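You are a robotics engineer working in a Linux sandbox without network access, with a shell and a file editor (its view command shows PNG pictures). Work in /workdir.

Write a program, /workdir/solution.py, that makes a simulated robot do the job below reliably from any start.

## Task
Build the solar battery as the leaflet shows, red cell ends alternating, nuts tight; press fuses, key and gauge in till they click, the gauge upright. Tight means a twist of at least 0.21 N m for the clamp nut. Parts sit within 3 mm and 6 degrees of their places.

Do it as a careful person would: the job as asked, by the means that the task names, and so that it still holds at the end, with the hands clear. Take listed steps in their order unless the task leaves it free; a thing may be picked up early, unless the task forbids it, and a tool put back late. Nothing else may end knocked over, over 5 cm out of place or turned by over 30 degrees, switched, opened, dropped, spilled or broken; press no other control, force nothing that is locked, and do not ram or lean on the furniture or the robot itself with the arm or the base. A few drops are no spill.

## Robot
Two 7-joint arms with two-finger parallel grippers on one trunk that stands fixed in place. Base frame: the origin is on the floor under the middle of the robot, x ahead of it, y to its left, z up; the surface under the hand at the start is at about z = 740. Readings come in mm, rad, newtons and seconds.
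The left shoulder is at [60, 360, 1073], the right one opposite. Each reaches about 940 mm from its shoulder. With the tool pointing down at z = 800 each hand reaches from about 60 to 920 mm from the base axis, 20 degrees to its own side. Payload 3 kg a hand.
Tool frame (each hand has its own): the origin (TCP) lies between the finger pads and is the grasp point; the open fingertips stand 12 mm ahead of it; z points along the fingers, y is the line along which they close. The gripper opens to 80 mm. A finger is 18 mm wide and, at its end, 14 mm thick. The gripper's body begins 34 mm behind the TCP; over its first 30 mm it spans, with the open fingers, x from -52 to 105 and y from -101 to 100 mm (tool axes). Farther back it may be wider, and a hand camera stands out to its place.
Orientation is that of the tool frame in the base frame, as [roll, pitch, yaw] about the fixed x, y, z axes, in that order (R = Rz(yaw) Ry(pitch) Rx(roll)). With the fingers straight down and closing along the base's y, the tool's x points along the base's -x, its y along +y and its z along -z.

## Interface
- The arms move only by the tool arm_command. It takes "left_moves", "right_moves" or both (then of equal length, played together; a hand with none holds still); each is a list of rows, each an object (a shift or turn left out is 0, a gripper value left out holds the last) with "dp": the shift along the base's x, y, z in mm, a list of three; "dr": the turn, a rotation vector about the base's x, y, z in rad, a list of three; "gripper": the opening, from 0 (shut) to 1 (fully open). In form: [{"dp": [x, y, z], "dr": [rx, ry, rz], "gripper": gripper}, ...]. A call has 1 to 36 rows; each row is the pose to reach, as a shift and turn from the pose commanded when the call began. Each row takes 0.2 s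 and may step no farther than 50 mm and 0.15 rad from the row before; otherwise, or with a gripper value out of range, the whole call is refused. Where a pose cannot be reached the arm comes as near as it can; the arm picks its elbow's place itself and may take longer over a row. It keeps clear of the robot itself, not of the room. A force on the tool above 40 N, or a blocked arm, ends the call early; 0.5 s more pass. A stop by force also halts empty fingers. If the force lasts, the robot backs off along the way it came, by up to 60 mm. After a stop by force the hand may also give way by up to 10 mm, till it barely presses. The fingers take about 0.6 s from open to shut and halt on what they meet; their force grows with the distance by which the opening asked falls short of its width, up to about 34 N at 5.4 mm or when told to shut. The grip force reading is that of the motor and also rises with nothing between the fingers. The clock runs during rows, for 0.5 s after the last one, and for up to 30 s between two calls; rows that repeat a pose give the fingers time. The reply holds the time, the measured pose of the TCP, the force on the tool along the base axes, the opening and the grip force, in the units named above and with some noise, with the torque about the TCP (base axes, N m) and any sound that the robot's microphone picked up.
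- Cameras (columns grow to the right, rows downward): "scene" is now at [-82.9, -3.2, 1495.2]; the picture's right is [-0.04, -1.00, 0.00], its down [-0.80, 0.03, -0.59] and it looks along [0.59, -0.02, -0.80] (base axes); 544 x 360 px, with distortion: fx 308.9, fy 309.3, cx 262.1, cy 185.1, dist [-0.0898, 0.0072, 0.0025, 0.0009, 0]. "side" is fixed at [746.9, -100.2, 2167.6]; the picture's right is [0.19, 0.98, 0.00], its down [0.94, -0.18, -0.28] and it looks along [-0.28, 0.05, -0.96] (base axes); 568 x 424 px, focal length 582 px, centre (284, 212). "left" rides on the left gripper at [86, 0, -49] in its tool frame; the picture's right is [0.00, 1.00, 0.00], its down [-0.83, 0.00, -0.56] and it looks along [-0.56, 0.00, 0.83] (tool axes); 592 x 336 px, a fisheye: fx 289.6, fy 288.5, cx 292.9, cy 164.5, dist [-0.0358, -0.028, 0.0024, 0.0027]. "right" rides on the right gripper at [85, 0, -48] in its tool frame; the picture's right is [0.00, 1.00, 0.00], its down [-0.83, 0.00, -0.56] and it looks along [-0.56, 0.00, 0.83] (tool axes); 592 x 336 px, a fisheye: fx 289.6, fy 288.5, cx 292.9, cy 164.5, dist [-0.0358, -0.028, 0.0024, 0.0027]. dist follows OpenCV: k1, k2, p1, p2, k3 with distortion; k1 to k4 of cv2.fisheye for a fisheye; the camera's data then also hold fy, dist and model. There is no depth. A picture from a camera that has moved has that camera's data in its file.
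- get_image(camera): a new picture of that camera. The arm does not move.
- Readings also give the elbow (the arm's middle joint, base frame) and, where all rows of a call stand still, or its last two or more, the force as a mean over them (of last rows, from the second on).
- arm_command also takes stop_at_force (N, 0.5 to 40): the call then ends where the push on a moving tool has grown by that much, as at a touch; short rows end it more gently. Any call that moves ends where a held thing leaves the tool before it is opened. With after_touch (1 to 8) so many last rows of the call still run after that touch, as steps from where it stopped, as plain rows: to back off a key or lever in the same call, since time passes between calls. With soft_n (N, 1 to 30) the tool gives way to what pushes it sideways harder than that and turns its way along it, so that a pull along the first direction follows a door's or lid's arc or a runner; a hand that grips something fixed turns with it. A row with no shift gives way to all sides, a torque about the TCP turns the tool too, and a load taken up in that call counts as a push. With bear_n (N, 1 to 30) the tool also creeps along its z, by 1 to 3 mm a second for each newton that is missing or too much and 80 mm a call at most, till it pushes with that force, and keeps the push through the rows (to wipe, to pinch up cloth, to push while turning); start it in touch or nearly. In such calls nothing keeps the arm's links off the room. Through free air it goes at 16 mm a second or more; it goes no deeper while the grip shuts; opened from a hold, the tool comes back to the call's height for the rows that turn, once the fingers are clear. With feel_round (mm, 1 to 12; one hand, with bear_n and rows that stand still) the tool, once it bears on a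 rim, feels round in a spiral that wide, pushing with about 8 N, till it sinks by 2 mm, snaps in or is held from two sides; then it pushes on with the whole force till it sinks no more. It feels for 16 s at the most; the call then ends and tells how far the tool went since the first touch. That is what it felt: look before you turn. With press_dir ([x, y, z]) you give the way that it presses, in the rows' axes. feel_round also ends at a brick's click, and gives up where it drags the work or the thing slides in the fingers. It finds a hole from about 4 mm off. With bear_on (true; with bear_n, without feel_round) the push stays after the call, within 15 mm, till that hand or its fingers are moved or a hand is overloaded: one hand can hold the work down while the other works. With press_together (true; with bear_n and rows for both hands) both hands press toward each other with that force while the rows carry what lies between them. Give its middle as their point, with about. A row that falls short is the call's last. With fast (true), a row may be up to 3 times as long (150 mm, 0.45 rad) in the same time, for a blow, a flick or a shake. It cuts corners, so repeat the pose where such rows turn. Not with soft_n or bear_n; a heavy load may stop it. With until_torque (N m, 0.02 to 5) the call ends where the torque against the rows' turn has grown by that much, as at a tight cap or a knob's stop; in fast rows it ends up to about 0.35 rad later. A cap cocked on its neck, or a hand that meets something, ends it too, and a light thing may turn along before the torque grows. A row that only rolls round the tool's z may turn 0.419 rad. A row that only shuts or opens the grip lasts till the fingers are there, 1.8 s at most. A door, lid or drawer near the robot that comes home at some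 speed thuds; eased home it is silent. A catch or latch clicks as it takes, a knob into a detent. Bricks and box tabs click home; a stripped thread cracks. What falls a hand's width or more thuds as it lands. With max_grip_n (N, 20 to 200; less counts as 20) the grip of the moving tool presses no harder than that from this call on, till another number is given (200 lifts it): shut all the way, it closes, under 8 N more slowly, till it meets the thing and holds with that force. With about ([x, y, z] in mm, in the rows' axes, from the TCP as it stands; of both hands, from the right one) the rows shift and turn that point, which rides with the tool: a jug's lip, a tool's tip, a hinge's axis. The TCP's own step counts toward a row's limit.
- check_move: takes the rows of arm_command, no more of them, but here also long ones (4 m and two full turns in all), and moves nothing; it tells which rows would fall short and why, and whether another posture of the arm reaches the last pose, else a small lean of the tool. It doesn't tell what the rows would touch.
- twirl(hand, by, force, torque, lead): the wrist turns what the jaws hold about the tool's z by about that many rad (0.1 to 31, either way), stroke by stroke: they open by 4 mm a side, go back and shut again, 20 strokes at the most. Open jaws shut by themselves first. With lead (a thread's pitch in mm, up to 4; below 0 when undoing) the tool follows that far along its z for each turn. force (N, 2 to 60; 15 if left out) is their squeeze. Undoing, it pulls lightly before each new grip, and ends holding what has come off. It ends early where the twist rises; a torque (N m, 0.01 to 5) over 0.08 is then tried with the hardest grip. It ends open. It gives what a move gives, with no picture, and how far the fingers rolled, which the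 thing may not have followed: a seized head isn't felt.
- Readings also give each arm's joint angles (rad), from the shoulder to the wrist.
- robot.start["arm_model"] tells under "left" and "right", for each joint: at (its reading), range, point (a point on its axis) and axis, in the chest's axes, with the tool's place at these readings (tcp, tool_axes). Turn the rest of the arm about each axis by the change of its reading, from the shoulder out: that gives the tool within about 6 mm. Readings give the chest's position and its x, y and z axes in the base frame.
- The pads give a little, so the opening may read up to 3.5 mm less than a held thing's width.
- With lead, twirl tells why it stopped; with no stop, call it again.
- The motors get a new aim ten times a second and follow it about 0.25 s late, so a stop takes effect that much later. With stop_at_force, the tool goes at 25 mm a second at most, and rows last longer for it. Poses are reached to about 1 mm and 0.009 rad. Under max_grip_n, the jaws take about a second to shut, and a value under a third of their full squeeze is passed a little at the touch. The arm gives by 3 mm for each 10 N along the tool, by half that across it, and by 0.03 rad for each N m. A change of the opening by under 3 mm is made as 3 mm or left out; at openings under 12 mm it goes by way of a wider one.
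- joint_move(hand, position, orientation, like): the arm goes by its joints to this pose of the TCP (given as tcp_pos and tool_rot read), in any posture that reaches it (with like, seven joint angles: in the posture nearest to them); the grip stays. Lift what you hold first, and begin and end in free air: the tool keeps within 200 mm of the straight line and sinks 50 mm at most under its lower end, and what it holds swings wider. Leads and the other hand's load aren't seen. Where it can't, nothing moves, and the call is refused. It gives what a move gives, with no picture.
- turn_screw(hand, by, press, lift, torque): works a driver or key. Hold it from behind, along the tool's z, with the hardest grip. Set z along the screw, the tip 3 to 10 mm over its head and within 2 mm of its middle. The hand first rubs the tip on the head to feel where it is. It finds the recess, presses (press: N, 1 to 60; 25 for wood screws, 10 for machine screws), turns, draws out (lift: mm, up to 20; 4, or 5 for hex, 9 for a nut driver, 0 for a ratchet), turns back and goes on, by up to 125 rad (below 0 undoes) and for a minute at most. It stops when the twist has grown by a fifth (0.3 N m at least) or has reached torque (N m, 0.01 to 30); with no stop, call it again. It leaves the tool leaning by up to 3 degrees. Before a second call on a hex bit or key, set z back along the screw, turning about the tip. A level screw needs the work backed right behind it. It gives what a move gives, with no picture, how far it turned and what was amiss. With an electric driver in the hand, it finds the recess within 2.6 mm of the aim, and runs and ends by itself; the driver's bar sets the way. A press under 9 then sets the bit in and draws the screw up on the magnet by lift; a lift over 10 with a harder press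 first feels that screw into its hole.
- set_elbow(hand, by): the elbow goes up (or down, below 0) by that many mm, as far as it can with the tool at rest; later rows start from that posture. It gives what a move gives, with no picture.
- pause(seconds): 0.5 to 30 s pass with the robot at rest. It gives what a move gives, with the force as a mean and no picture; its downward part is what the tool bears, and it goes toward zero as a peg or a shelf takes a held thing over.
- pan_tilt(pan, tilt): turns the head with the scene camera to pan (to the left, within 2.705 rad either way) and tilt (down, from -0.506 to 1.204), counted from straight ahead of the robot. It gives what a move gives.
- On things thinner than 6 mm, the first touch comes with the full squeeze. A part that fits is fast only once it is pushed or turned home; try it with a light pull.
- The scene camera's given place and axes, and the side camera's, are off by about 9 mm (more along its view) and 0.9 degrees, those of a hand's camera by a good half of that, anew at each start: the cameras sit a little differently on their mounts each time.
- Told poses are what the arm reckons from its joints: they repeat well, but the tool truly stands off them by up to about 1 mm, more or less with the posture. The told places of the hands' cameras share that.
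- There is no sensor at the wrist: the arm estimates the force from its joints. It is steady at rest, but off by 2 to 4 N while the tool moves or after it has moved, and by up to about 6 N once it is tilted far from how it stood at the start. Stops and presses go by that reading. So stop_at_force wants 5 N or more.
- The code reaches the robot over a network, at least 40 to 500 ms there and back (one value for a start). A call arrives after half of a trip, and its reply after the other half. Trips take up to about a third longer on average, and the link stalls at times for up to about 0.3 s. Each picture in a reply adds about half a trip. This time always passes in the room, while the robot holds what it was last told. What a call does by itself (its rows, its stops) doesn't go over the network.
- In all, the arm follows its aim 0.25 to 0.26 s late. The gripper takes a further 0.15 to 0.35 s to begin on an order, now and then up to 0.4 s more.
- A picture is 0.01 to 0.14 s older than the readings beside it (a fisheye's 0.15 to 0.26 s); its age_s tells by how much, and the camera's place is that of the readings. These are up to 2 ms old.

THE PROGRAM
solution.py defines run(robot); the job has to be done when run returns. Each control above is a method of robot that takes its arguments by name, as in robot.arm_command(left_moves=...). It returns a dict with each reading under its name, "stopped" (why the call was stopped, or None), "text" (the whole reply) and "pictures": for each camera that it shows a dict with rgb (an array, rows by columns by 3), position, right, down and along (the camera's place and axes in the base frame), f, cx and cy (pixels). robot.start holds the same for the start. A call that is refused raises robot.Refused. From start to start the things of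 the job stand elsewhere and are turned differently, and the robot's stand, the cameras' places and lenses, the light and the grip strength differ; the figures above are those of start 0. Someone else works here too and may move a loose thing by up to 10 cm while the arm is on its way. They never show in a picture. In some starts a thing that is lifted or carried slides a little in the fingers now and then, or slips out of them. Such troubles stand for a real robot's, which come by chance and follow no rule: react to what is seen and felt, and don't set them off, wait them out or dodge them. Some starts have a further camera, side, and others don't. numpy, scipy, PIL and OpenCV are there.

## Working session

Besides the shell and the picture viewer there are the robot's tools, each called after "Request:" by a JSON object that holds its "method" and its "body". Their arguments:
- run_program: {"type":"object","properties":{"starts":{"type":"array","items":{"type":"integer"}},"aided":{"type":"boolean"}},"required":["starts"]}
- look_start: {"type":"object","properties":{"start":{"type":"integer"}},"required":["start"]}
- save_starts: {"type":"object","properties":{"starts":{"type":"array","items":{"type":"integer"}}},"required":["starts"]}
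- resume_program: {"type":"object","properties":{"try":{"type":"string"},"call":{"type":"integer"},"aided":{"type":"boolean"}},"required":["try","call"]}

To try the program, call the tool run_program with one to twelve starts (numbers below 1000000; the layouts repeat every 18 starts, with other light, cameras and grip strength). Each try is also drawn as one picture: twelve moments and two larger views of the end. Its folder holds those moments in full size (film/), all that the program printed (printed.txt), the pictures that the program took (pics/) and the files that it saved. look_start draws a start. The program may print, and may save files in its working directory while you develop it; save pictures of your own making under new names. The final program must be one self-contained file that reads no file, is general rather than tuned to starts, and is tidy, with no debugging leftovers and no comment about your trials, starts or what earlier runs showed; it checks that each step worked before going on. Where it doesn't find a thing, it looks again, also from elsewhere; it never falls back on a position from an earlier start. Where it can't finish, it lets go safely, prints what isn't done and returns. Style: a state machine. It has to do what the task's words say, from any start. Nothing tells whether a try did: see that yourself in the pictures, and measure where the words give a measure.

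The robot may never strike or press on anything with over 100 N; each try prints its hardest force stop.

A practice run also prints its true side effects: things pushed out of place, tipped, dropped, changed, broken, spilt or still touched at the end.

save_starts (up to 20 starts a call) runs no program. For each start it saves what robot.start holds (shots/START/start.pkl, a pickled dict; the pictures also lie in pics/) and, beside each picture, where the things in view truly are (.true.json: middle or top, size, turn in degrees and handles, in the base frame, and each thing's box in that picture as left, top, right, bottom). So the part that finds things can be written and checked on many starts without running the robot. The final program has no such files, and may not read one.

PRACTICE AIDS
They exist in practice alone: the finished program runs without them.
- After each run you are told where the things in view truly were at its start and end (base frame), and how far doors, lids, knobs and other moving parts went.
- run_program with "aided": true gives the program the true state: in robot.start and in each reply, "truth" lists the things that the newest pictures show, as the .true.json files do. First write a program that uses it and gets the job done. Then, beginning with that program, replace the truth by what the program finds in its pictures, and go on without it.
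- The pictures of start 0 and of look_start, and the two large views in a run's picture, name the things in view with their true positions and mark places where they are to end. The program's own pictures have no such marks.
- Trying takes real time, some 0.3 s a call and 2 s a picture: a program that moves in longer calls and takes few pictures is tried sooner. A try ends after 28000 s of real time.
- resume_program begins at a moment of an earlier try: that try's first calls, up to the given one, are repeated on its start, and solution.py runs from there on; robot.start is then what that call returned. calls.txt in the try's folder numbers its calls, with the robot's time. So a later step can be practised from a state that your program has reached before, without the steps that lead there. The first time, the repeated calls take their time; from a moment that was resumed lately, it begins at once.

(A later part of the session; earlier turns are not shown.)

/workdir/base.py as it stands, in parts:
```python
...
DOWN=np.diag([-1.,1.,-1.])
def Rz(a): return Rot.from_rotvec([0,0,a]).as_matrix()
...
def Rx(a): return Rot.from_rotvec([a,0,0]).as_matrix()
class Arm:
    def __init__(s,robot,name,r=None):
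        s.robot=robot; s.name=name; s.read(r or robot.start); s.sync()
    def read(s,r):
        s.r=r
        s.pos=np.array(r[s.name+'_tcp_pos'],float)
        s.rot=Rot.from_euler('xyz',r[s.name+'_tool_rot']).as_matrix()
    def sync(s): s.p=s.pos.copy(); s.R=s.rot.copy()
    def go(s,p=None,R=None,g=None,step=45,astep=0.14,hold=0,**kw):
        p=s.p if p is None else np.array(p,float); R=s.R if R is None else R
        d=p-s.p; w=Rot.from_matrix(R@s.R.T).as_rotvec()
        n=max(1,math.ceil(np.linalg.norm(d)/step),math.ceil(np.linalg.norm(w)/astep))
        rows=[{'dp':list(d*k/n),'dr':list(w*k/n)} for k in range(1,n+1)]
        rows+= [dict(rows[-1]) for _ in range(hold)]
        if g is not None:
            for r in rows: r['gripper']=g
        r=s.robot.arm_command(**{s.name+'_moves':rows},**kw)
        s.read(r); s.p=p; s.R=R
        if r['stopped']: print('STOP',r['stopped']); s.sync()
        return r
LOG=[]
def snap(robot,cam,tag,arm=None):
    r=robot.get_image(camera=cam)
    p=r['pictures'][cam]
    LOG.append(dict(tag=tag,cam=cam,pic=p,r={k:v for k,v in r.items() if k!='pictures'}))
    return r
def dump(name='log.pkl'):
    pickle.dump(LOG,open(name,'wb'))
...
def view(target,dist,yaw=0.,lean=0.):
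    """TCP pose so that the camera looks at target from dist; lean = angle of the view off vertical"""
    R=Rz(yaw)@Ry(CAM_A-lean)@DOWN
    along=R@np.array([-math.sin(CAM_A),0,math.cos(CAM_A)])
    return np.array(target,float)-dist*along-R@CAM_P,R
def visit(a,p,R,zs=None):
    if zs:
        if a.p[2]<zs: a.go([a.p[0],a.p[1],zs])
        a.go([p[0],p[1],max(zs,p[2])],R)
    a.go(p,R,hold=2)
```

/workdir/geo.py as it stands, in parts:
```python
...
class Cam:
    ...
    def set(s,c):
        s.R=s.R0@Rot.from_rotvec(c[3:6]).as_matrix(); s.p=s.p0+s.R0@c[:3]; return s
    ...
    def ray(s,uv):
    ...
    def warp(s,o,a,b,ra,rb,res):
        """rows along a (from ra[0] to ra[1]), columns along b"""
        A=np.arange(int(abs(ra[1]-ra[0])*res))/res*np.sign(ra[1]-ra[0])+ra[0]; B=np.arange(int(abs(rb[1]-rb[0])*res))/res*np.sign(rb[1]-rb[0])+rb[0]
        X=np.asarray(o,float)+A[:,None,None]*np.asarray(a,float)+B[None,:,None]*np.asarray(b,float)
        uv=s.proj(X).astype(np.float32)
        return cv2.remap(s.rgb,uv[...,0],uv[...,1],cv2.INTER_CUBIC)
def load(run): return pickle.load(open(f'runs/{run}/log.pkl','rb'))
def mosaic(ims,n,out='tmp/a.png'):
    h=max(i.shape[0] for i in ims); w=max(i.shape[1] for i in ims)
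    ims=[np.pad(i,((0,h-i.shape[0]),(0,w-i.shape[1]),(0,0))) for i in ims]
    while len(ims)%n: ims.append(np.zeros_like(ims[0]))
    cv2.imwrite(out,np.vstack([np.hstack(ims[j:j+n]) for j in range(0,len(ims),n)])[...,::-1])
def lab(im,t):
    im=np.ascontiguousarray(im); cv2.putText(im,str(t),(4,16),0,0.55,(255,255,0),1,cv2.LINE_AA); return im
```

Request:
{"method": "run_program", "body": {"starts": [0]}}

```text
start 0: the program ran to its end; ended at 169 s after 132 calls; force stops 1, the hardest at 40 N; side effects: none; picture: runs/003_start0/film.png
truly, at the start (base frame, mm): battery cell middle [319.0, 203.0, 798.0], turned -23.0 degrees; battery cell middle [402.0, 362.0, 798.0], turned 139.0 degrees; battery cell middle [584.0, 258.0, 798.0], turned 74.0 degrees; battery cell middle [509.0, 181.0, 798.0], turned -58.0 degrees; insulating plate middle [417.0, 275.0, 782.0], turned -92.0 degrees; copper link middle [606.0, -7.0, 749.0], turned -133.0 degrees; insulating plate middle [415.0, 230.0, 782.0], turned -92.0 degrees; copper link middle [283.0, 52.0, 749.0], turned 96.0 degrees; insulating plate middle [413.0, 185.0, 782.0], turned -92.0 degrees; copper link middle [462.0, -184.0, 749.0], turned -8.0 degrees; red terminal middle [440.0, -258.0, 761.0], turned -73.0 degrees; black terminal middle [418.0, -328.0, 761.0], turned -132.0 degrees; pressure plate middle [342.0, 13.0, 746.0], turned -91.0 degrees; clamp nut middle [458.0, -466.0, 748.0], turned 126.0 degrees; clamp nut middle [684.0, -277.0, 748.0], turned -178.0 degrees; red fuse middle [583.0, -472.0, 744.0], turned 82.0 degrees
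truly, at the end (base frame, mm): battery cell middle [319.0, 203.0, 798.0], turned -23.0 degrees; battery cell middle [402.0, 362.0, 798.0], turned 139.0 degrees; battery cell middle [584.0, 258.0, 798.0], turned 74.0 degrees; battery cell middle [509.0, 181.0, 798.0], turned -58.0 degrees; insulating plate middle [417.0, 275.0, 782.0], turned -92.0 degrees; copper link middle [606.0, -7.0, 749.0], turned -133.0 degrees; insulating plate middle [415.0, 230.0, 782.0], turned -92.0 degrees; copper link middle [283.0, 52.0, 749.0], turned 96.0 degrees; insulating plate middle [413.0, 185.0, 782.0], turned -92.0 degrees; copper link middle [462.0, -184.0, 749.0], turned -8.0 degrees; red terminal middle [440.0, -258.0, 761.0], turned -73.0 degrees; black terminal middle [418.0, -328.0, 761.0], turned -132.0 degrees; pressure plate middle [342.0, 13.0, 746.0], turned -91.0 degrees; clamp nut middle [458.0, -466.0, 748.0], turned 126.0 degrees; clamp nut middle [684.0, -277.0, 748.0], turned -178.0 degrees; red fuse middle [583.0, -472.0, 744.0], turned 82.0 degrees
7 [469.9  59.6 834.8] [470.2720898   60.         834.20384286]
8 [470.  -60.2 834.9] [470.2720898  -60.         834.20384286]
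9 [567.3   9.6 841.3] [567.02971152  10.         840.83594575]
10 [377.3  79.9 809.7] [377.2587831   80.         809.40317708]
11 [377.2 -59.8 809.6] [377.2587831  -60.         809.40317708]
STOP stopped in row 3 (right hand): the force on the tool passed its limit at 40 N (the readings are from after the stop); the commanded pose is now the measured one
12 [ 489.1 -200.6  871.2] [ 488.16720143 -200.          812.32691316]
13 [ 437.2 -289.6  817.6] [ 436.57962008 -290.          817.27611117]
14 [ 408.9 -240.3  790.8] [ 409.02637985 -240.          790.93586244]
15 [ 357.9 -309.8  815.9] [ 358.02804568 -310.          815.88590409]
16 [ 322.6 -310.4  915.1] [ 306.40430087 -310.          821.21573454]
17 [ 524.9 -420.1  887.4] [ 509.02637985 -420.          793.93586244]
18 [ 485.8 -413.7  909.1] [ 469.99449162 -413.08276795  815.24223677]
19 [ 478.6 -419.9  908.6] [ 463.08276575 -420.          815.24223677]
20 [ 654.5 -440.3  884.7] [ 639.02637985 -440.          790.93586244]
21 [ 608.5 -440.   905.8] [ 593.08276575 -440.          812.24223677]
22 [ 606.8 -280.1  929.8] [ 591.03137735 -280.          835.7859874 ]
23 [ 542.2 -279.8  941.8] [ 526.56208303 -280.          848.14343805]
24 [ 3.888e+02 -2.000e-01  9.940e+02] [389.29755014   0.         994.089878  ]
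25 [427.  -79.  993.9] [427.40235334 -78.88293884 994.089878  ]
26 [426.8  79.  993.8] [427.40235334  78.88293884 994.089878  ]
27 [ 489.6   30.5 1013.9] [ 489.97612482   29.98162833 1013.8408461 ]
28 [ 5.336e+02 -2.000e-01  9.813e+02] [533.4173446    0.         981.81023762]
29 [439.7 361.9 906.3] [440.02804568 362.         905.88590409]
30 [387.4 345.3 912. ] [387.85724214 345.90083607 912.43183422]
31 [386.6 359.8 929.5] [385.61022107 375.80492035 912.43183422]
32 [448.6 214.7 923.3] [448.03637485 230.         905.63611236]
33 [416.  253.7 921.1] [414.96908443 268.82270357 903.48740803]
34 [517.  108.9 964.2] [516.08276575 125.         947.24223677]
35 [562.4 109.2 943.5] [562.02637985 125.         925.93586244]
```

```bash
cd /workdir; python3 - <<'E'
from geo import *
L=load('003_start0')
def f(i,s=1.5): return lab(cv2.resize(L[i]['pic']['rgb'][::-1,::-1],None,fx=s,fy=s,interpolation=cv2.INTER_CUBIC),i)
mosaic([f(i) for i in (6,7,8,9,10,13)],2,'tmp/a.png')
mosaic([f(i) for i in (14,15,29,30,33,34)],2,'tmp/b.png')
E
```

```text
(no output)
```

View /workdir/tmp/a.png

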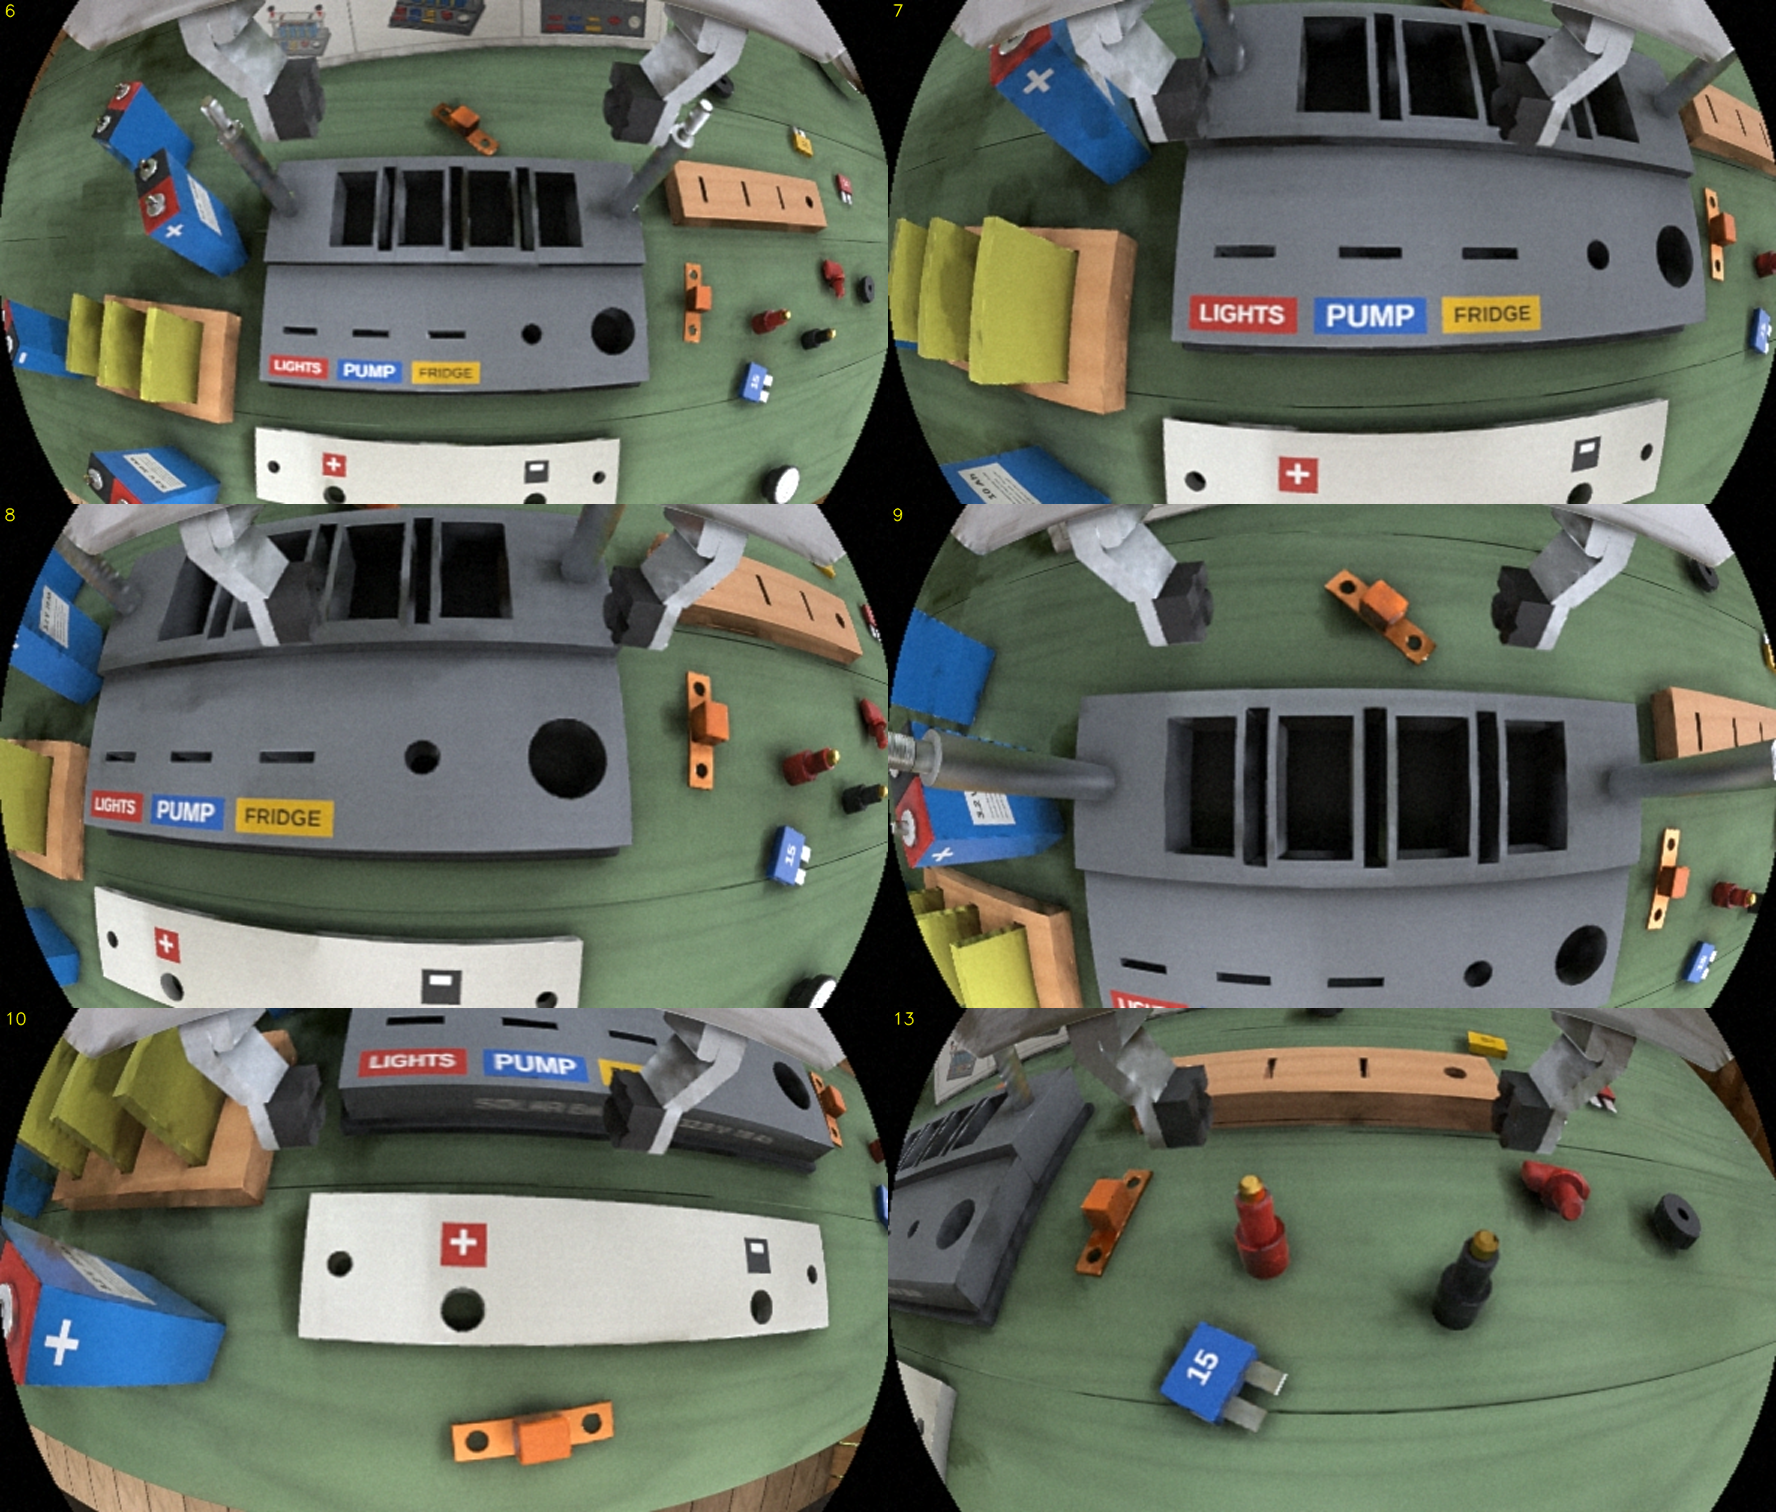

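View /workdir/tmp/b.png

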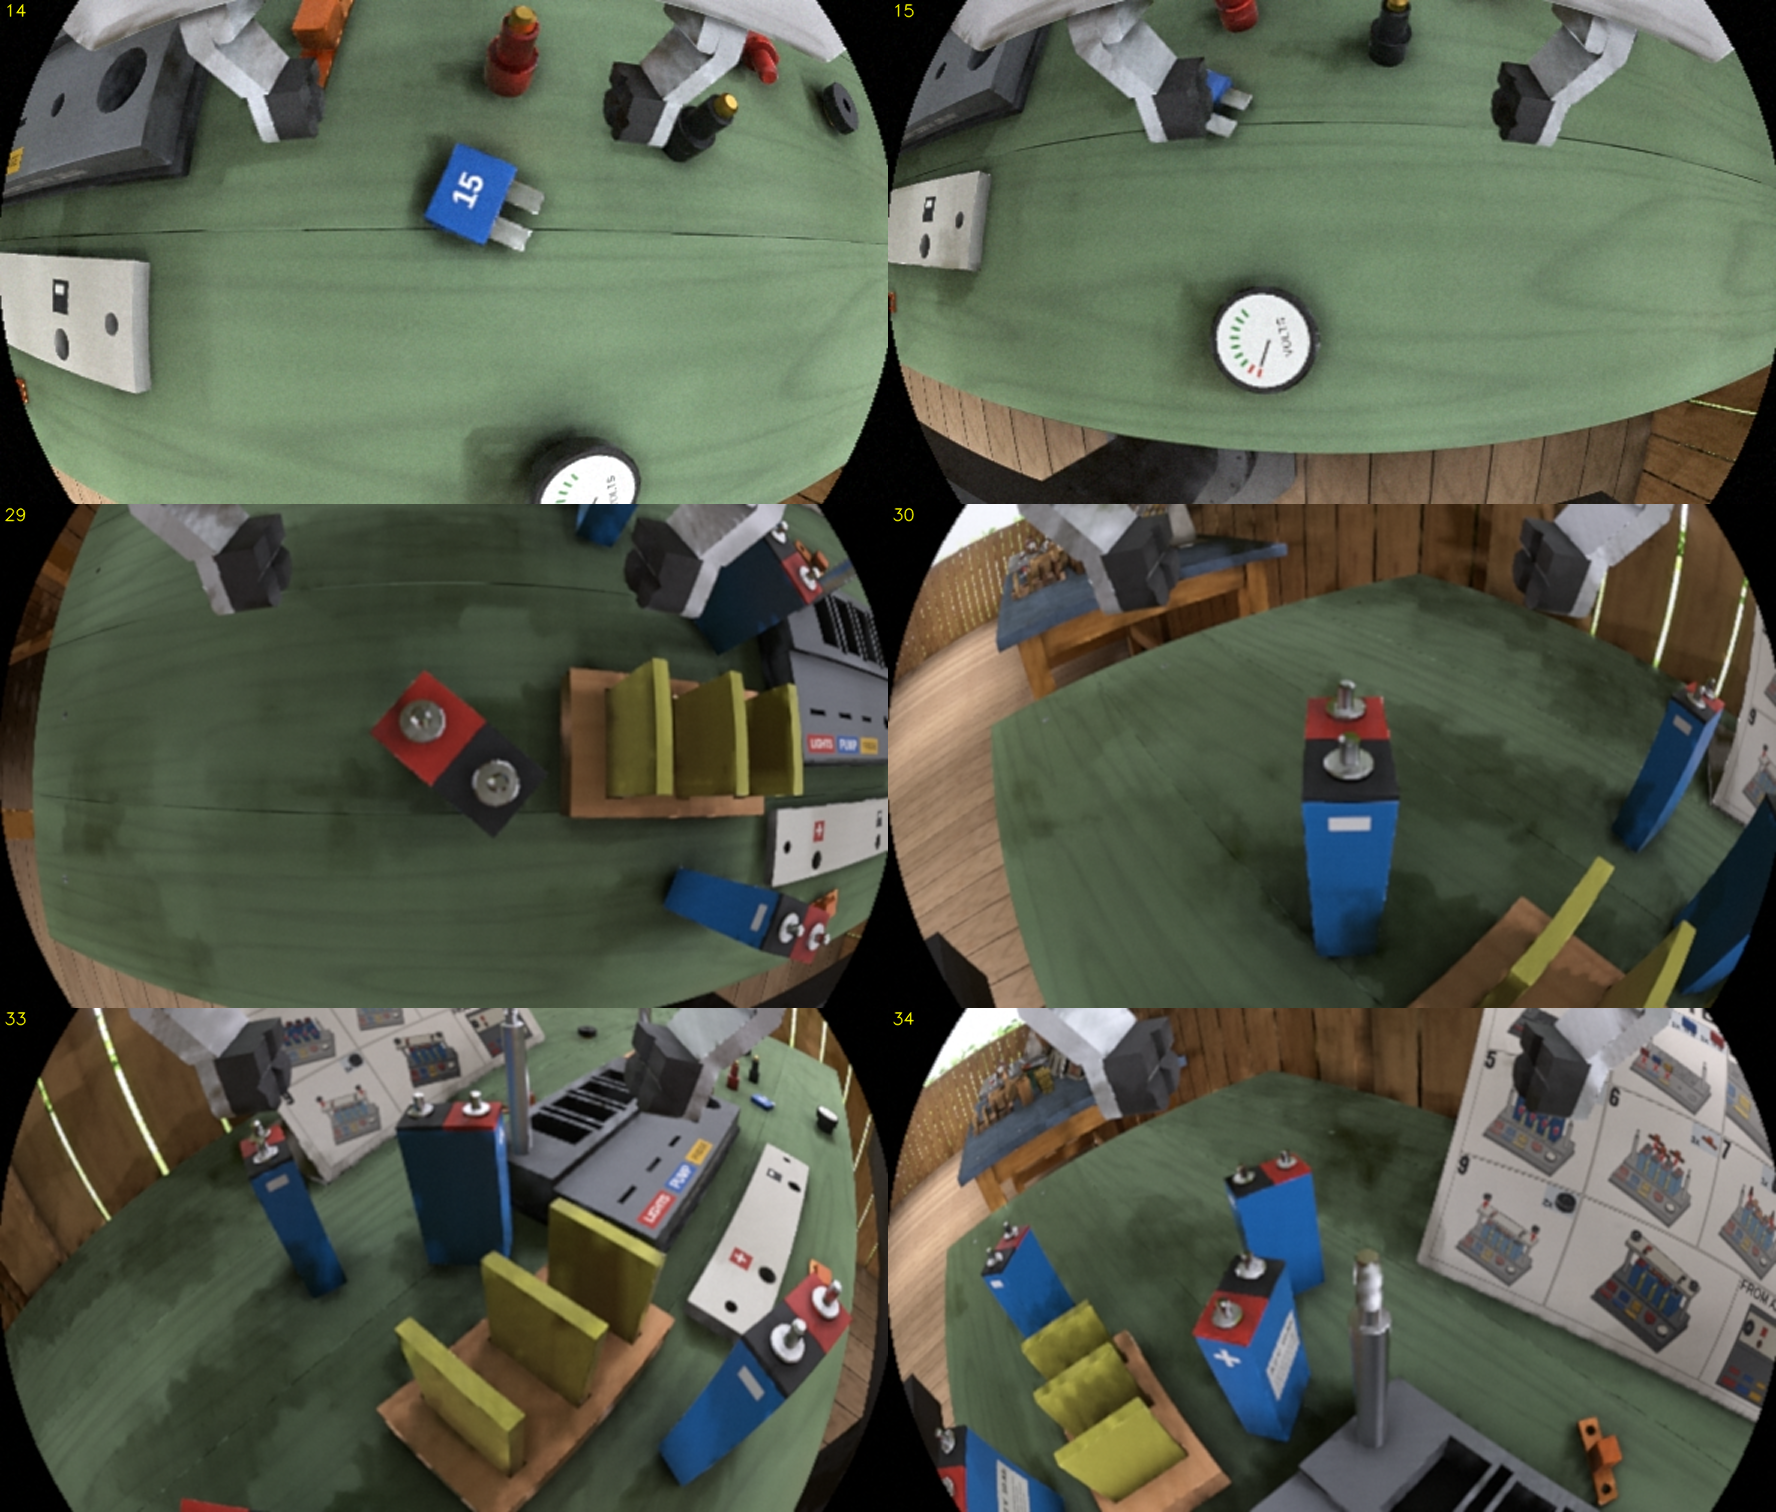

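```bash
cd /workdir; cat > sfm.py <<'E'
from geo import *
from scipy.optimize import least_squares
import sys
def feats(c):
    g=cv2.cvtColor(c.rgb,cv2.COLOR_RGB2GRAY); g=cv2.resize(g,None,fx=2,fy=2,interpolation=cv2.INTER_CUBIC)
    m=np.full(g.shape,255,np.uint8); m[440:,200:520]=0; m[440:,700:1020]=0; m[560:]=0
    yy,xx=np.mgrid[:g.shape[0],:g.shape[1]]; m[np.hypot(xx-592,yy-336)>560]=0
    k,d=cv2.SIFT_create(contrastThreshold=0.02,enable_precise_upscale=True).detectAndCompute(g,m)
    return (np.array([q.pt for q in k])-0.5)/2,d
def tri(p1,d1,p2,d2):
    n=np.cross(d1,d2); nn=np.linalg.norm(n,axis=-1); b=p2-p1
    t1=(np.cross(b,d2)*n).sum(-1)/nn**2; t2=(np.cross(b,d1)*n).sum(-1)/nn**2
    gap=(b*n).sum(-1)/nn
    return t1,t2,gap,nn
def calib(cams,verbose=True):
    F=[feats(c) for c in cams]; M=[]
    bf=cv2.BFMatcher()
    for i in range(len(cams)):
        for j in range(i):
            m=[a for a,b in bf.knnMatch(F[i][1],F[j][1],k=2) if a.distance<0.75*b.distance]
            if len(m)<5: continue
            u=F[i][0][[a.queryIdx for a in m]]; v=F[j][0][[a.trainIdx for a in m]]
            t1,t2,gap,nn=tri(cams[i].p,cams[i].ray(u),cams[j].p,cams[j].ray(v))
            X=cams[i].p+cams[i].ray(u)*t1[:,None]
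            ok=(t1>60)&(t2>60)&(abs(gap)<20)&(nn>0.1)&(X[:,2]>700)&(t1<600)
            if ok.sum()>3: M.append((i,j,cams[i].ray(u[ok])@cams[i].R,cams[j].ray(v[ok])@cams[j].R))
    def res(x):
        for c in cams: c.set(x*[1,1,1,.01,.01,.01])
        o=[]
        for i,j,a,b in M:
            t1,t2,gap,nn=tri(cams[i].p,a@cams[i].R.T,cams[j].p,b@cams[j].R.T)
            o.append(gap/np.hypot(t1,t2)*289)
        return np.concatenate(o)
    x=np.zeros(6)
    for fs in (3,1,0.4):
        r=least_squares(res,x,loss='cauchy',f_scale=fs); x=r.x
    e=res(x)
    if verbose: print(len(e),np.median(abs(e)),np.round(x,2),np.round(np.sqrt(np.diag(np.linalg.inv(r.jac.T@r.jac)))*0.4,2))
    return x*[1,1,1,.01,.01,.01]
if __name__=='__main__':
    L=load(sys.argv[1]); out={}
    for h in ('right','left'):
        cams=[Cam(l['pic']) for l in L if l['cam']==h]
        if len(cams)<3: continue
        calib(cams[::2]); calib(cams[1::2])
        out[h]=calib(cams)
    pickle.dump(out,open(f'runs/{sys.argv[1]}/corr.pkl','wb'))
E
time python3 sfm.py 003_start0
```

```text
1108 0.30887210138202503 [  5.11  -0.1  -14.37  -0.42   0.06  -0.33] [0.17 0.16 0.26 0.06 0.05 0.03]
519 0.35849204755464575 [  5.62  -0.27 -13.85  -0.36  -0.08  -0.19] [0.28 0.28 0.46 0.07 0.07 0.05]
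3608 0.35725282281949944 [  5.45  -0.06 -14.37  -0.39  -0.06  -0.29] [0.08 0.08 0.12 0.03 0.02 0.02]
299 0.1988824339842192 [ 3.33 -0.96 10.47  0.91 -0.47  0.51] [0.33 0.49 0.17 0.15 0.1  0.07]
150 0.39048016992028894 [ 4.06 -1.39 10.23  0.71 -0.63  0.43] [0.46 0.81 0.38 0.25 0.12 0.11]
1187 0.23533887432897693 [ 3.84 -0.84 10.33  0.93 -0.6   0.46] [0.16 0.16 0.1  0.05 0.05 0.03]
real	0m19.311s
user	0m28.198s
sys	0m1.203s
```

```bash
cd /workdir; cat >> geo.py <<'E'
def cams(run):
    L=load(run); co=pickle.load(open(f'runs/{run}/corr.pkl','rb'))
    return [Cam(l['pic'],co.get(l['cam'])) for l in L]
def height(cs,x,y,r,z0,z1,dz=0.25):
    Z=np.arange(z0,z1,dz); S=[]
    for z in Z:
        P=[]
        for c in cs:
            p=c.warp((x,y,z),(1,0,0),(0,1,0),(r,-r),(r,-r),3).astype(float).mean(-1); p-=p.mean(); p/=np.linalg.norm(p)+1e-9; P.append(p)
        S.append((np.mean(P,0)**2).sum())
    i=np.argmax(S); return Z[i],round(S[i],2)
def grid(im,ra,rb,res,st=10):
    im=np.ascontiguousarray(im); o=im.copy()
    for a in range(int(np.ceil(min(ra)/st))*st,int(max(ra))+1,st):
        r=int(round(abs(a-ra[0])*res)); cv2.line(o,(0,r),(im.shape[1],r),(0,255,255),1); cv2.putText(im,str(a),(0,r-1),0,0.35,(255,255,0),1,cv2.LINE_AA)
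    for b in range(int(np.ceil(min(rb)/st))*st,int(max(rb))+1,st):
        r=int(round(abs(b-rb[0])*res)); cv2.line(o,(r,0),(r,im.shape[0]),(0,255,255),1); cv2.putText(im,str(b),(r+1,10),0,0.35,(255,255,0),1,cv2.LINE_AA)
    return cv2.addWeighted(im,0.8,o,0.2,0)
def top(c,x,y,z,yaw,ra,rb,res,st=10,gain=1):
    a=np.array([np.cos(yaw),np.sin(yaw),0]); b=np.array([-a[1],a[0],0])
    return grid(cv2.convertScaleAbs(c.warp((x,y,z),a,b,ra,rb,res),alpha=gain),ra,rb,res,st)
E
python3 - <<'E'
from geo import *
C=cams('003_start0')
A=[C[i] for i in (0,1,2,3,4,5,6)]
print('label',height(A,432,60,12,750,790),height(A,432,20,12,750,790),height(A,432,100,12,750,790))
print('rear',height(A,560,0,12,760,800),height(A,500,0,10,760,800))
print('plate',height([C[i] for i in (0,1,2,5,10,11)],352,80,12,740,760))
print('block',height([C[i] for i in (2,22,23)],545,-265,14,745,790))
print('gauge',height([C[i] for i in (15,14,16)],300,-305,10,745,790))
print('table',height([C[i] for i in (13,14,15)],375,-290,15,730,750))
mosaic([top(C[5],490,0,768,0,(100,-100),(150,-150),4),top(C[5],490,0,778,0,(100,-20),(150,-150),4)],1)
E
```

```text
label (np.float64(771.75), np.float64(0.97)) (np.float64(771.75), np.float64(0.96)) (np.float64(772.0), np.float64(0.96))
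rear (np.float64(779.0), np.float64(0.84)) (np.float64(779.5), np.float64(0.91))
plate (np.float64(752.25), np.float64(0.96))
block (np.float64(763.0), np.float64(0.94))
gauge (np.float64(765.5), np.float64(0.95))
table (np.float64(739.0), np.float64(0.88))
```

View /workdir/tmp/a.png

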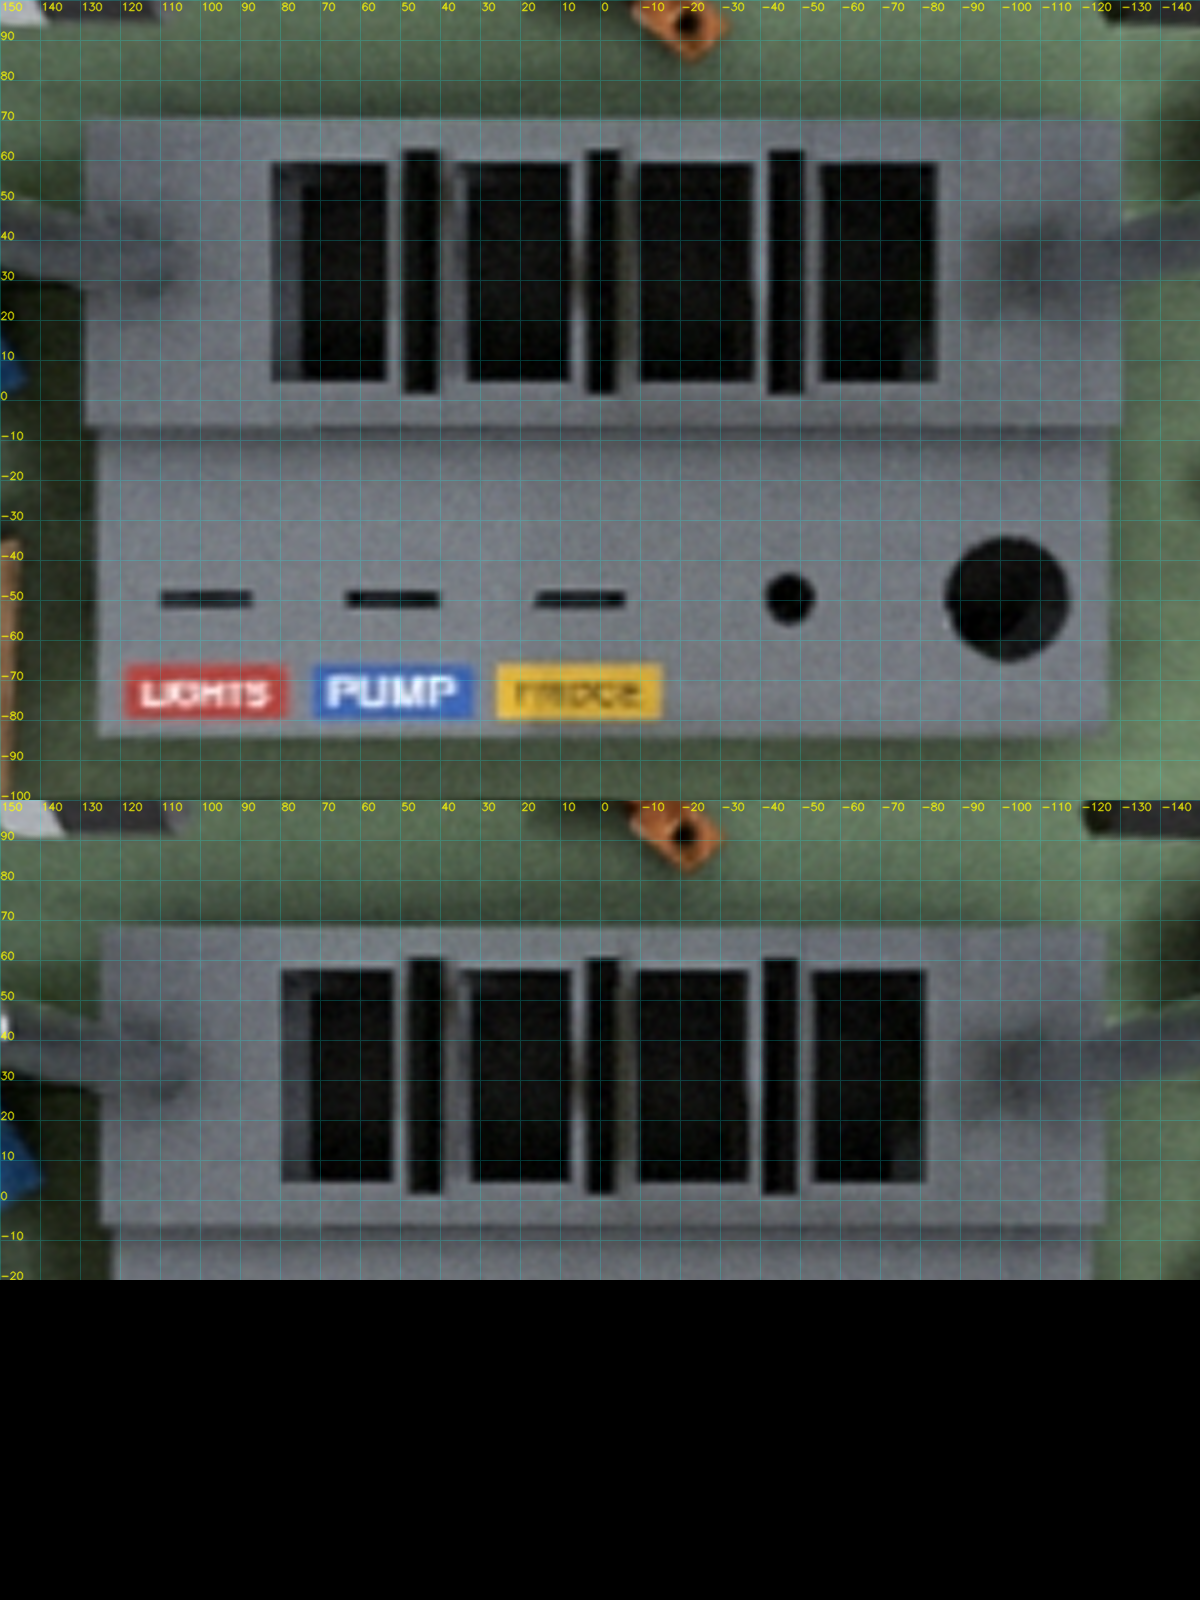

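```bash
cd /workdir; python3 - <<'E'
s=open('base.py').read()
s=s.replace("""        if r['stopped']: print('STOP',r['stopped']); s.sync()
""","""        t=extra(r)
        if t: print('  >>',t, np.round(s.pos-p,1))
        if 'commanded pose is now the measured' in r['text']: s.sync()
""")
s=s.replace("class Arm:","""def extra(r):
    return ' | '.join(l for l in r['text'].split('\\n') if not l.startswith(('time_s','left_','right_','chest','head pan','left joints','right joints')))
class Arm:""")
open('base.py','w').write(s)
E
cat > ex1.py <<'E'
def run(robot):
    R=Arm(robot,'right'); L=Arm(robot,'left')
    k=0
    for t,d,yaw,lean in [((490,0,770),330,0,0.6),((490,0,770),330,0.9,0.6),((490,0,770),330,-0.9,0.6),((490,0,770),330,1.57,0.3),((490,0,770),330,2.8,0.3),((490,0,770),300,0,0.0),
        ((470,-430,748),125,0,0.1),((470,-430,748),135,1.57,0.9),((470,-430,748),135,0,0.8),((470,-430,748),135,3.0,0.9),((600,-440,745),125,0,0.1),((600,-440,745),135,0,0.9),((600,-440,745),135,1.57,1.1),((555,-290,760),150,0,0.1),((555,-290,760),170,0,0.8),((555,-330,760),170,1.57,1.0),
        ((305,-305,755),130,3.14,1.1),((305,-305,755),130,1.57,1.1),((430,-295,760),130,3.14,1.15),((462,-184,750),130,1.57,1.15),((521,-110,875),130,1.57,1.15),((342,-110,746),140,1.57,1.15),((684,-277,748),125,0,0.2),((684,-277,748),125,0,1.0)]:
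        p,Q=view(t,d,yaw,lean)
        if abs(yaw-np.arctan2(-R.R[1,0],-R.R[0,0]))>2: R.go([R.p[0],R.p[1],930]); R.go(R=Rz(1.5)@DOWN)
        visit(R,p,Q,930); snap(robot,'right',f'near{k}'); print(k,R.pos,np.round(p)); k+=1
    R.go([R.p[0],R.p[1],1000]); R.go([480,-150,1050],DOWN)
    # hand seen by the other camera
    for yaw in (0,1.57,3.14):
        R.go(R=Rz(yaw)@DOWN,g=1 if yaw<1 else 0.0,hold=2)
        p,Q=view((480,-150,1090),300,-1.57,1.5); L.go(p,Q,hold=2); snap(robot,'left',f'hand{yaw}'); print(k,L.pos,np.round(p)); k+=1
    R.go(R=Rz(1.57)@DOWN,g=1)
    R.go([480,-350,1050],DOWN)
    L.go([480,200,1050],DOWN)
    for t,d,yaw,lean in [((490,0,770),330,0,0.6),((490,0,770),330,0.9,0.6),((490,0,770),330,-0.9,0.6),((490,0,770),330,-1.57,0.3),((490,0,770),300,0,0.0),((490,0,770),300,-2.8,0.3)]:
        p,Q=view(t,d,yaw,lean); visit(L,p,Q,930); snap(robot,'left',f'left{k}'); k+=1
    L.go(R=Rz(-1.4)@DOWN); L.go([480,400,1050],DOWN)
    dump()
E
cat base.py ex1.py > solution.py
python3 - <<'E'
from geo import *
import pickle
co=pickle.load(open('runs/003_start0/corr.pkl','rb'))
L=load('002_start0'); C=[Cam(l['pic'],co['right']) for l in L]
from sfm import *
X=[]
F=[feats(c) for c in C]
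for i,j in ((1,2),(3,4),(1,4),(2,3)):
    m=[a for a,b in cv2.BFMatcher().knnMatch(F[i][1],F[j][1],k=2) if a.distance<0.7*b.distance]
    u=F[i][0][[a.queryIdx for a in m]]; v=F[j][0][[a.trainIdx for a in m]]
    t1,t2,gap,nn=tri(C[i].p,C[i].ray(u),C[j].p,C[j].ray(v)); P=C[i].p+C[i].ray(u)*t1[:,None]
    X.append(P[(abs(gap)<1)&(t1>100)&(t1<350)&(P[:,2]>760)&(abs(P[:,1])<200)])
X=np.vstack(X)
for _ in range(4):
    m=X.mean(0); n=np.linalg.svd(X-m)[2][2]; e=(X-m)@n; X=X[abs(e)<2*e.std()]
print(len(X),m,n,e.std(),X.min(0),X.max(0))
E
```

```text
442 [746.5102057   18.25678868 837.34713855] [-0.86016318 -0.11749275  0.49630108] 0.5720143650204695 [ 701.13322923 -160.91234098  760.63011791] [808.17198106 193.67756811 935.50487066]
```

Request:
{"method": "run_program", "body": {"starts": [0]}}

```text
start 0: the program ran to its end; ended at 200 s after 128 calls; force stops 0; side effects: none; picture: runs/004_start0/film.png
truly, at the start (base frame, mm): battery cell middle [319.0, 203.0, 798.0], turned -23.0 degrees; battery cell middle [402.0, 362.0, 798.0], turned 139.0 degrees; battery cell middle [584.0, 258.0, 798.0], turned 74.0 degrees; battery cell middle [509.0, 181.0, 798.0], turned -58.0 degrees; insulating plate middle [417.0, 275.0, 782.0], turned -92.0 degrees; copper link middle [606.0, -7.0, 749.0], turned -133.0 degrees; insulating plate middle [415.0, 230.0, 782.0], turned -92.0 degrees; copper link middle [283.0, 52.0, 749.0], turned 96.0 degrees; insulating plate middle [413.0, 185.0, 782.0], turned -92.0 degrees; copper link middle [462.0, -184.0, 749.0], turned -8.0 degrees; red terminal middle [440.0, -258.0, 761.0], turned -73.0 degrees; black terminal middle [418.0, -328.0, 761.0], turned -132.0 degrees; pressure plate middle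 [342.0, 13.0, 746.0], turned -91.0 degrees; clamp nut middle [458.0, -466.0, 748.0], turned 126.0 degrees; clamp nut middle [684.0, -277.0, 748.0], turned -178.0 degrees; red fuse middle [583.0, -472.0, 744.0], turned 82.0 degrees
truly, at the end (base frame, mm): battery cell middle [319.0, 203.0, 798.0], turned -23.0 degrees; battery cell middle [402.0, 362.0, 798.0], turned 139.0 degrees; battery cell middle [584.0, 258.0, 798.0], turned 74.0 degrees; battery cell middle [509.0, 181.0, 798.0], turned -58.0 degrees; insulating plate middle [417.0, 275.0, 782.0], turned -92.0 degrees; copper link middle [606.0, -7.0, 749.0], turned -133.0 degrees; insulating plate middle [415.0, 230.0, 782.0], turned -92.0 degrees; copper link middle [283.0, 52.0, 749.0], turned 96.0 degrees; insulating plate middle [413.0, 185.0, 782.0], turned -92.0 degrees; copper link middle [462.0, -184.0, 749.0], turned -8.0 degrees; red terminal middle [440.0, -258.0, 761.0], turned -73.0 degrees; black terminal middle [418.0, -328.0, 761.0], turned -132.0 degrees; pressure plate middle [342.0, 13.0, 746.0], turned -91.0 degrees; clamp nut middle [458.0, -466.0, 748.0], turned 126.0 degrees; clamp nut middle [684.0, -277.0, 748.0], turned -178.0 degrees; red fuse middle [583.0, -472.0, 744.0], turned 82.0 degrees
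0 [ 3.889e+02 -1.000e-01  9.937e+02] [389.   0. 994.]
1 [427.4 -79.2 994.4] [427. -79. 994.]
2 [426.8  78.6 994. ] [427.  79. 994.]
3 [ 490.   -30.7 1014.1] [ 490.  -30. 1014.]
4 [ 518.3  -10.5 1014.3] [ 518.  -10. 1014.]
5 [534.    0.  981.6] [533.   0. 982.]
6 [ 509.3 -430.1  789.3] [ 510. -430.  789.]
7 [ 469.7 -439.8  810.7] [ 470. -440.  811.]
8 [ 466.7 -430.2  811.7] [ 467. -430.  812.]
9 [ 479.4 -431.9  811.1] [ 480. -431.  811.]
10 [ 639.6 -440.2  786.1] [ 640. -440.  786.]
11 [ 590.7 -440.1  808.3] [ 590. -440.  808.]
12 [ 600.3 -462.3  804.3] [ 600. -462.  805.]
13 [ 591.9 -290.6  826.2] [ 592. -290.  826.]
14 [ 526.8 -290.4  848. ] [ 527. -290.  848.]
15 [ 554.9 -375.7  840.8] [ 555. -375.  841.]
16 [ 322.6 -305.1  812.9] [ 323. -305.  813.]
  >> right hand out of reach, approached as far as the arm can: row 1 (row 1: joint 2, 4 at its end (1 is at the shoulder); short by 11.0 mm and 0.0 rad) [ 1.8 -0.7 88.2]
17 [ 306.8 -323.3  900.9] [ 305. -323.  813.]
18 [ 452.1 -295.9  905.5] [ 450. -295.  817.]
19 [ 464.1 -205.5  895.4] [ 462. -204.  807.]
20 [ 522.8 -131.1 1020.2] [ 521. -130.  932.]
21 [ 344.1 -140.4  895.7] [ 342. -140.  807.]
22 [ 721.2 -277.8  881.3] [ 719. -277.  793.]
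23 [ 678.2 -278.4  892.7] [ 676. -277.  804.]
24 [ 479.2   57.5 1148.1] [ 480.   58. 1148.]
25 [ 479.1   57.7 1148.1] [ 480.   58. 1148.]
26 [ 479.1   57.8 1148.1] [ 480.   58. 1148.]
```

```bash
cd /workdir; python3 sfm.py 004_start0; python3 - <<'E'
from geo import *
L=load('004_start0')
def f(i,s=1.5,b=None):
    im=L[i]['pic']['rgb'][::-1,::-1]
    if b: im=im[b[1]:b[3],b[0]:b[2]]
    return lab(cv2.resize(im,None,fx=s,fy=s,interpolation=cv2.INTER_CUBIC),i)
mosaic([f(i,2.6,(210,100,380,240)) for i in (6,7,8,9,10,11,12,16)],4,'tmp/a.png')
mosaic([f(i,1.8,(140,0,460,336)) for i in (24,25,26)],3,'tmp/b.png')
E
```

```text
420 0.44821183628759254 [  5.83   0.07 -14.47  -0.16  -0.15  -0.23] [0.24 0.45 0.24 0.11 0.06 0.06]
783 0.31477214533909204 [  5.42  -0.46 -14.15  -0.45  -0.03  -0.18] [0.21 0.25 0.15 0.06 0.05 0.03]
2823 0.336225392032253 [  5.35   0.44 -14.39  -0.21  -0.03  -0.19] [0.09 0.12 0.07 0.03 0.02 0.01]
127 0.32275161607326674 [ 3.09 -0.96 10.6   1.02 -0.35 -0.31] [2.03 1.39 0.88 0.27 0.65 1.35]
228 0.1471172602296799 [ 3.67 -0.19  9.9   1.14 -0.52  0.56] [0.65 0.93 1.19 0.31 0.21 0.11]
915 0.1915711976017331 [ 4.41 -0.14 10.71  1.16 -0.78  0.6 ] [0.21 0.27 0.36 0.08 0.06 0.12]
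```

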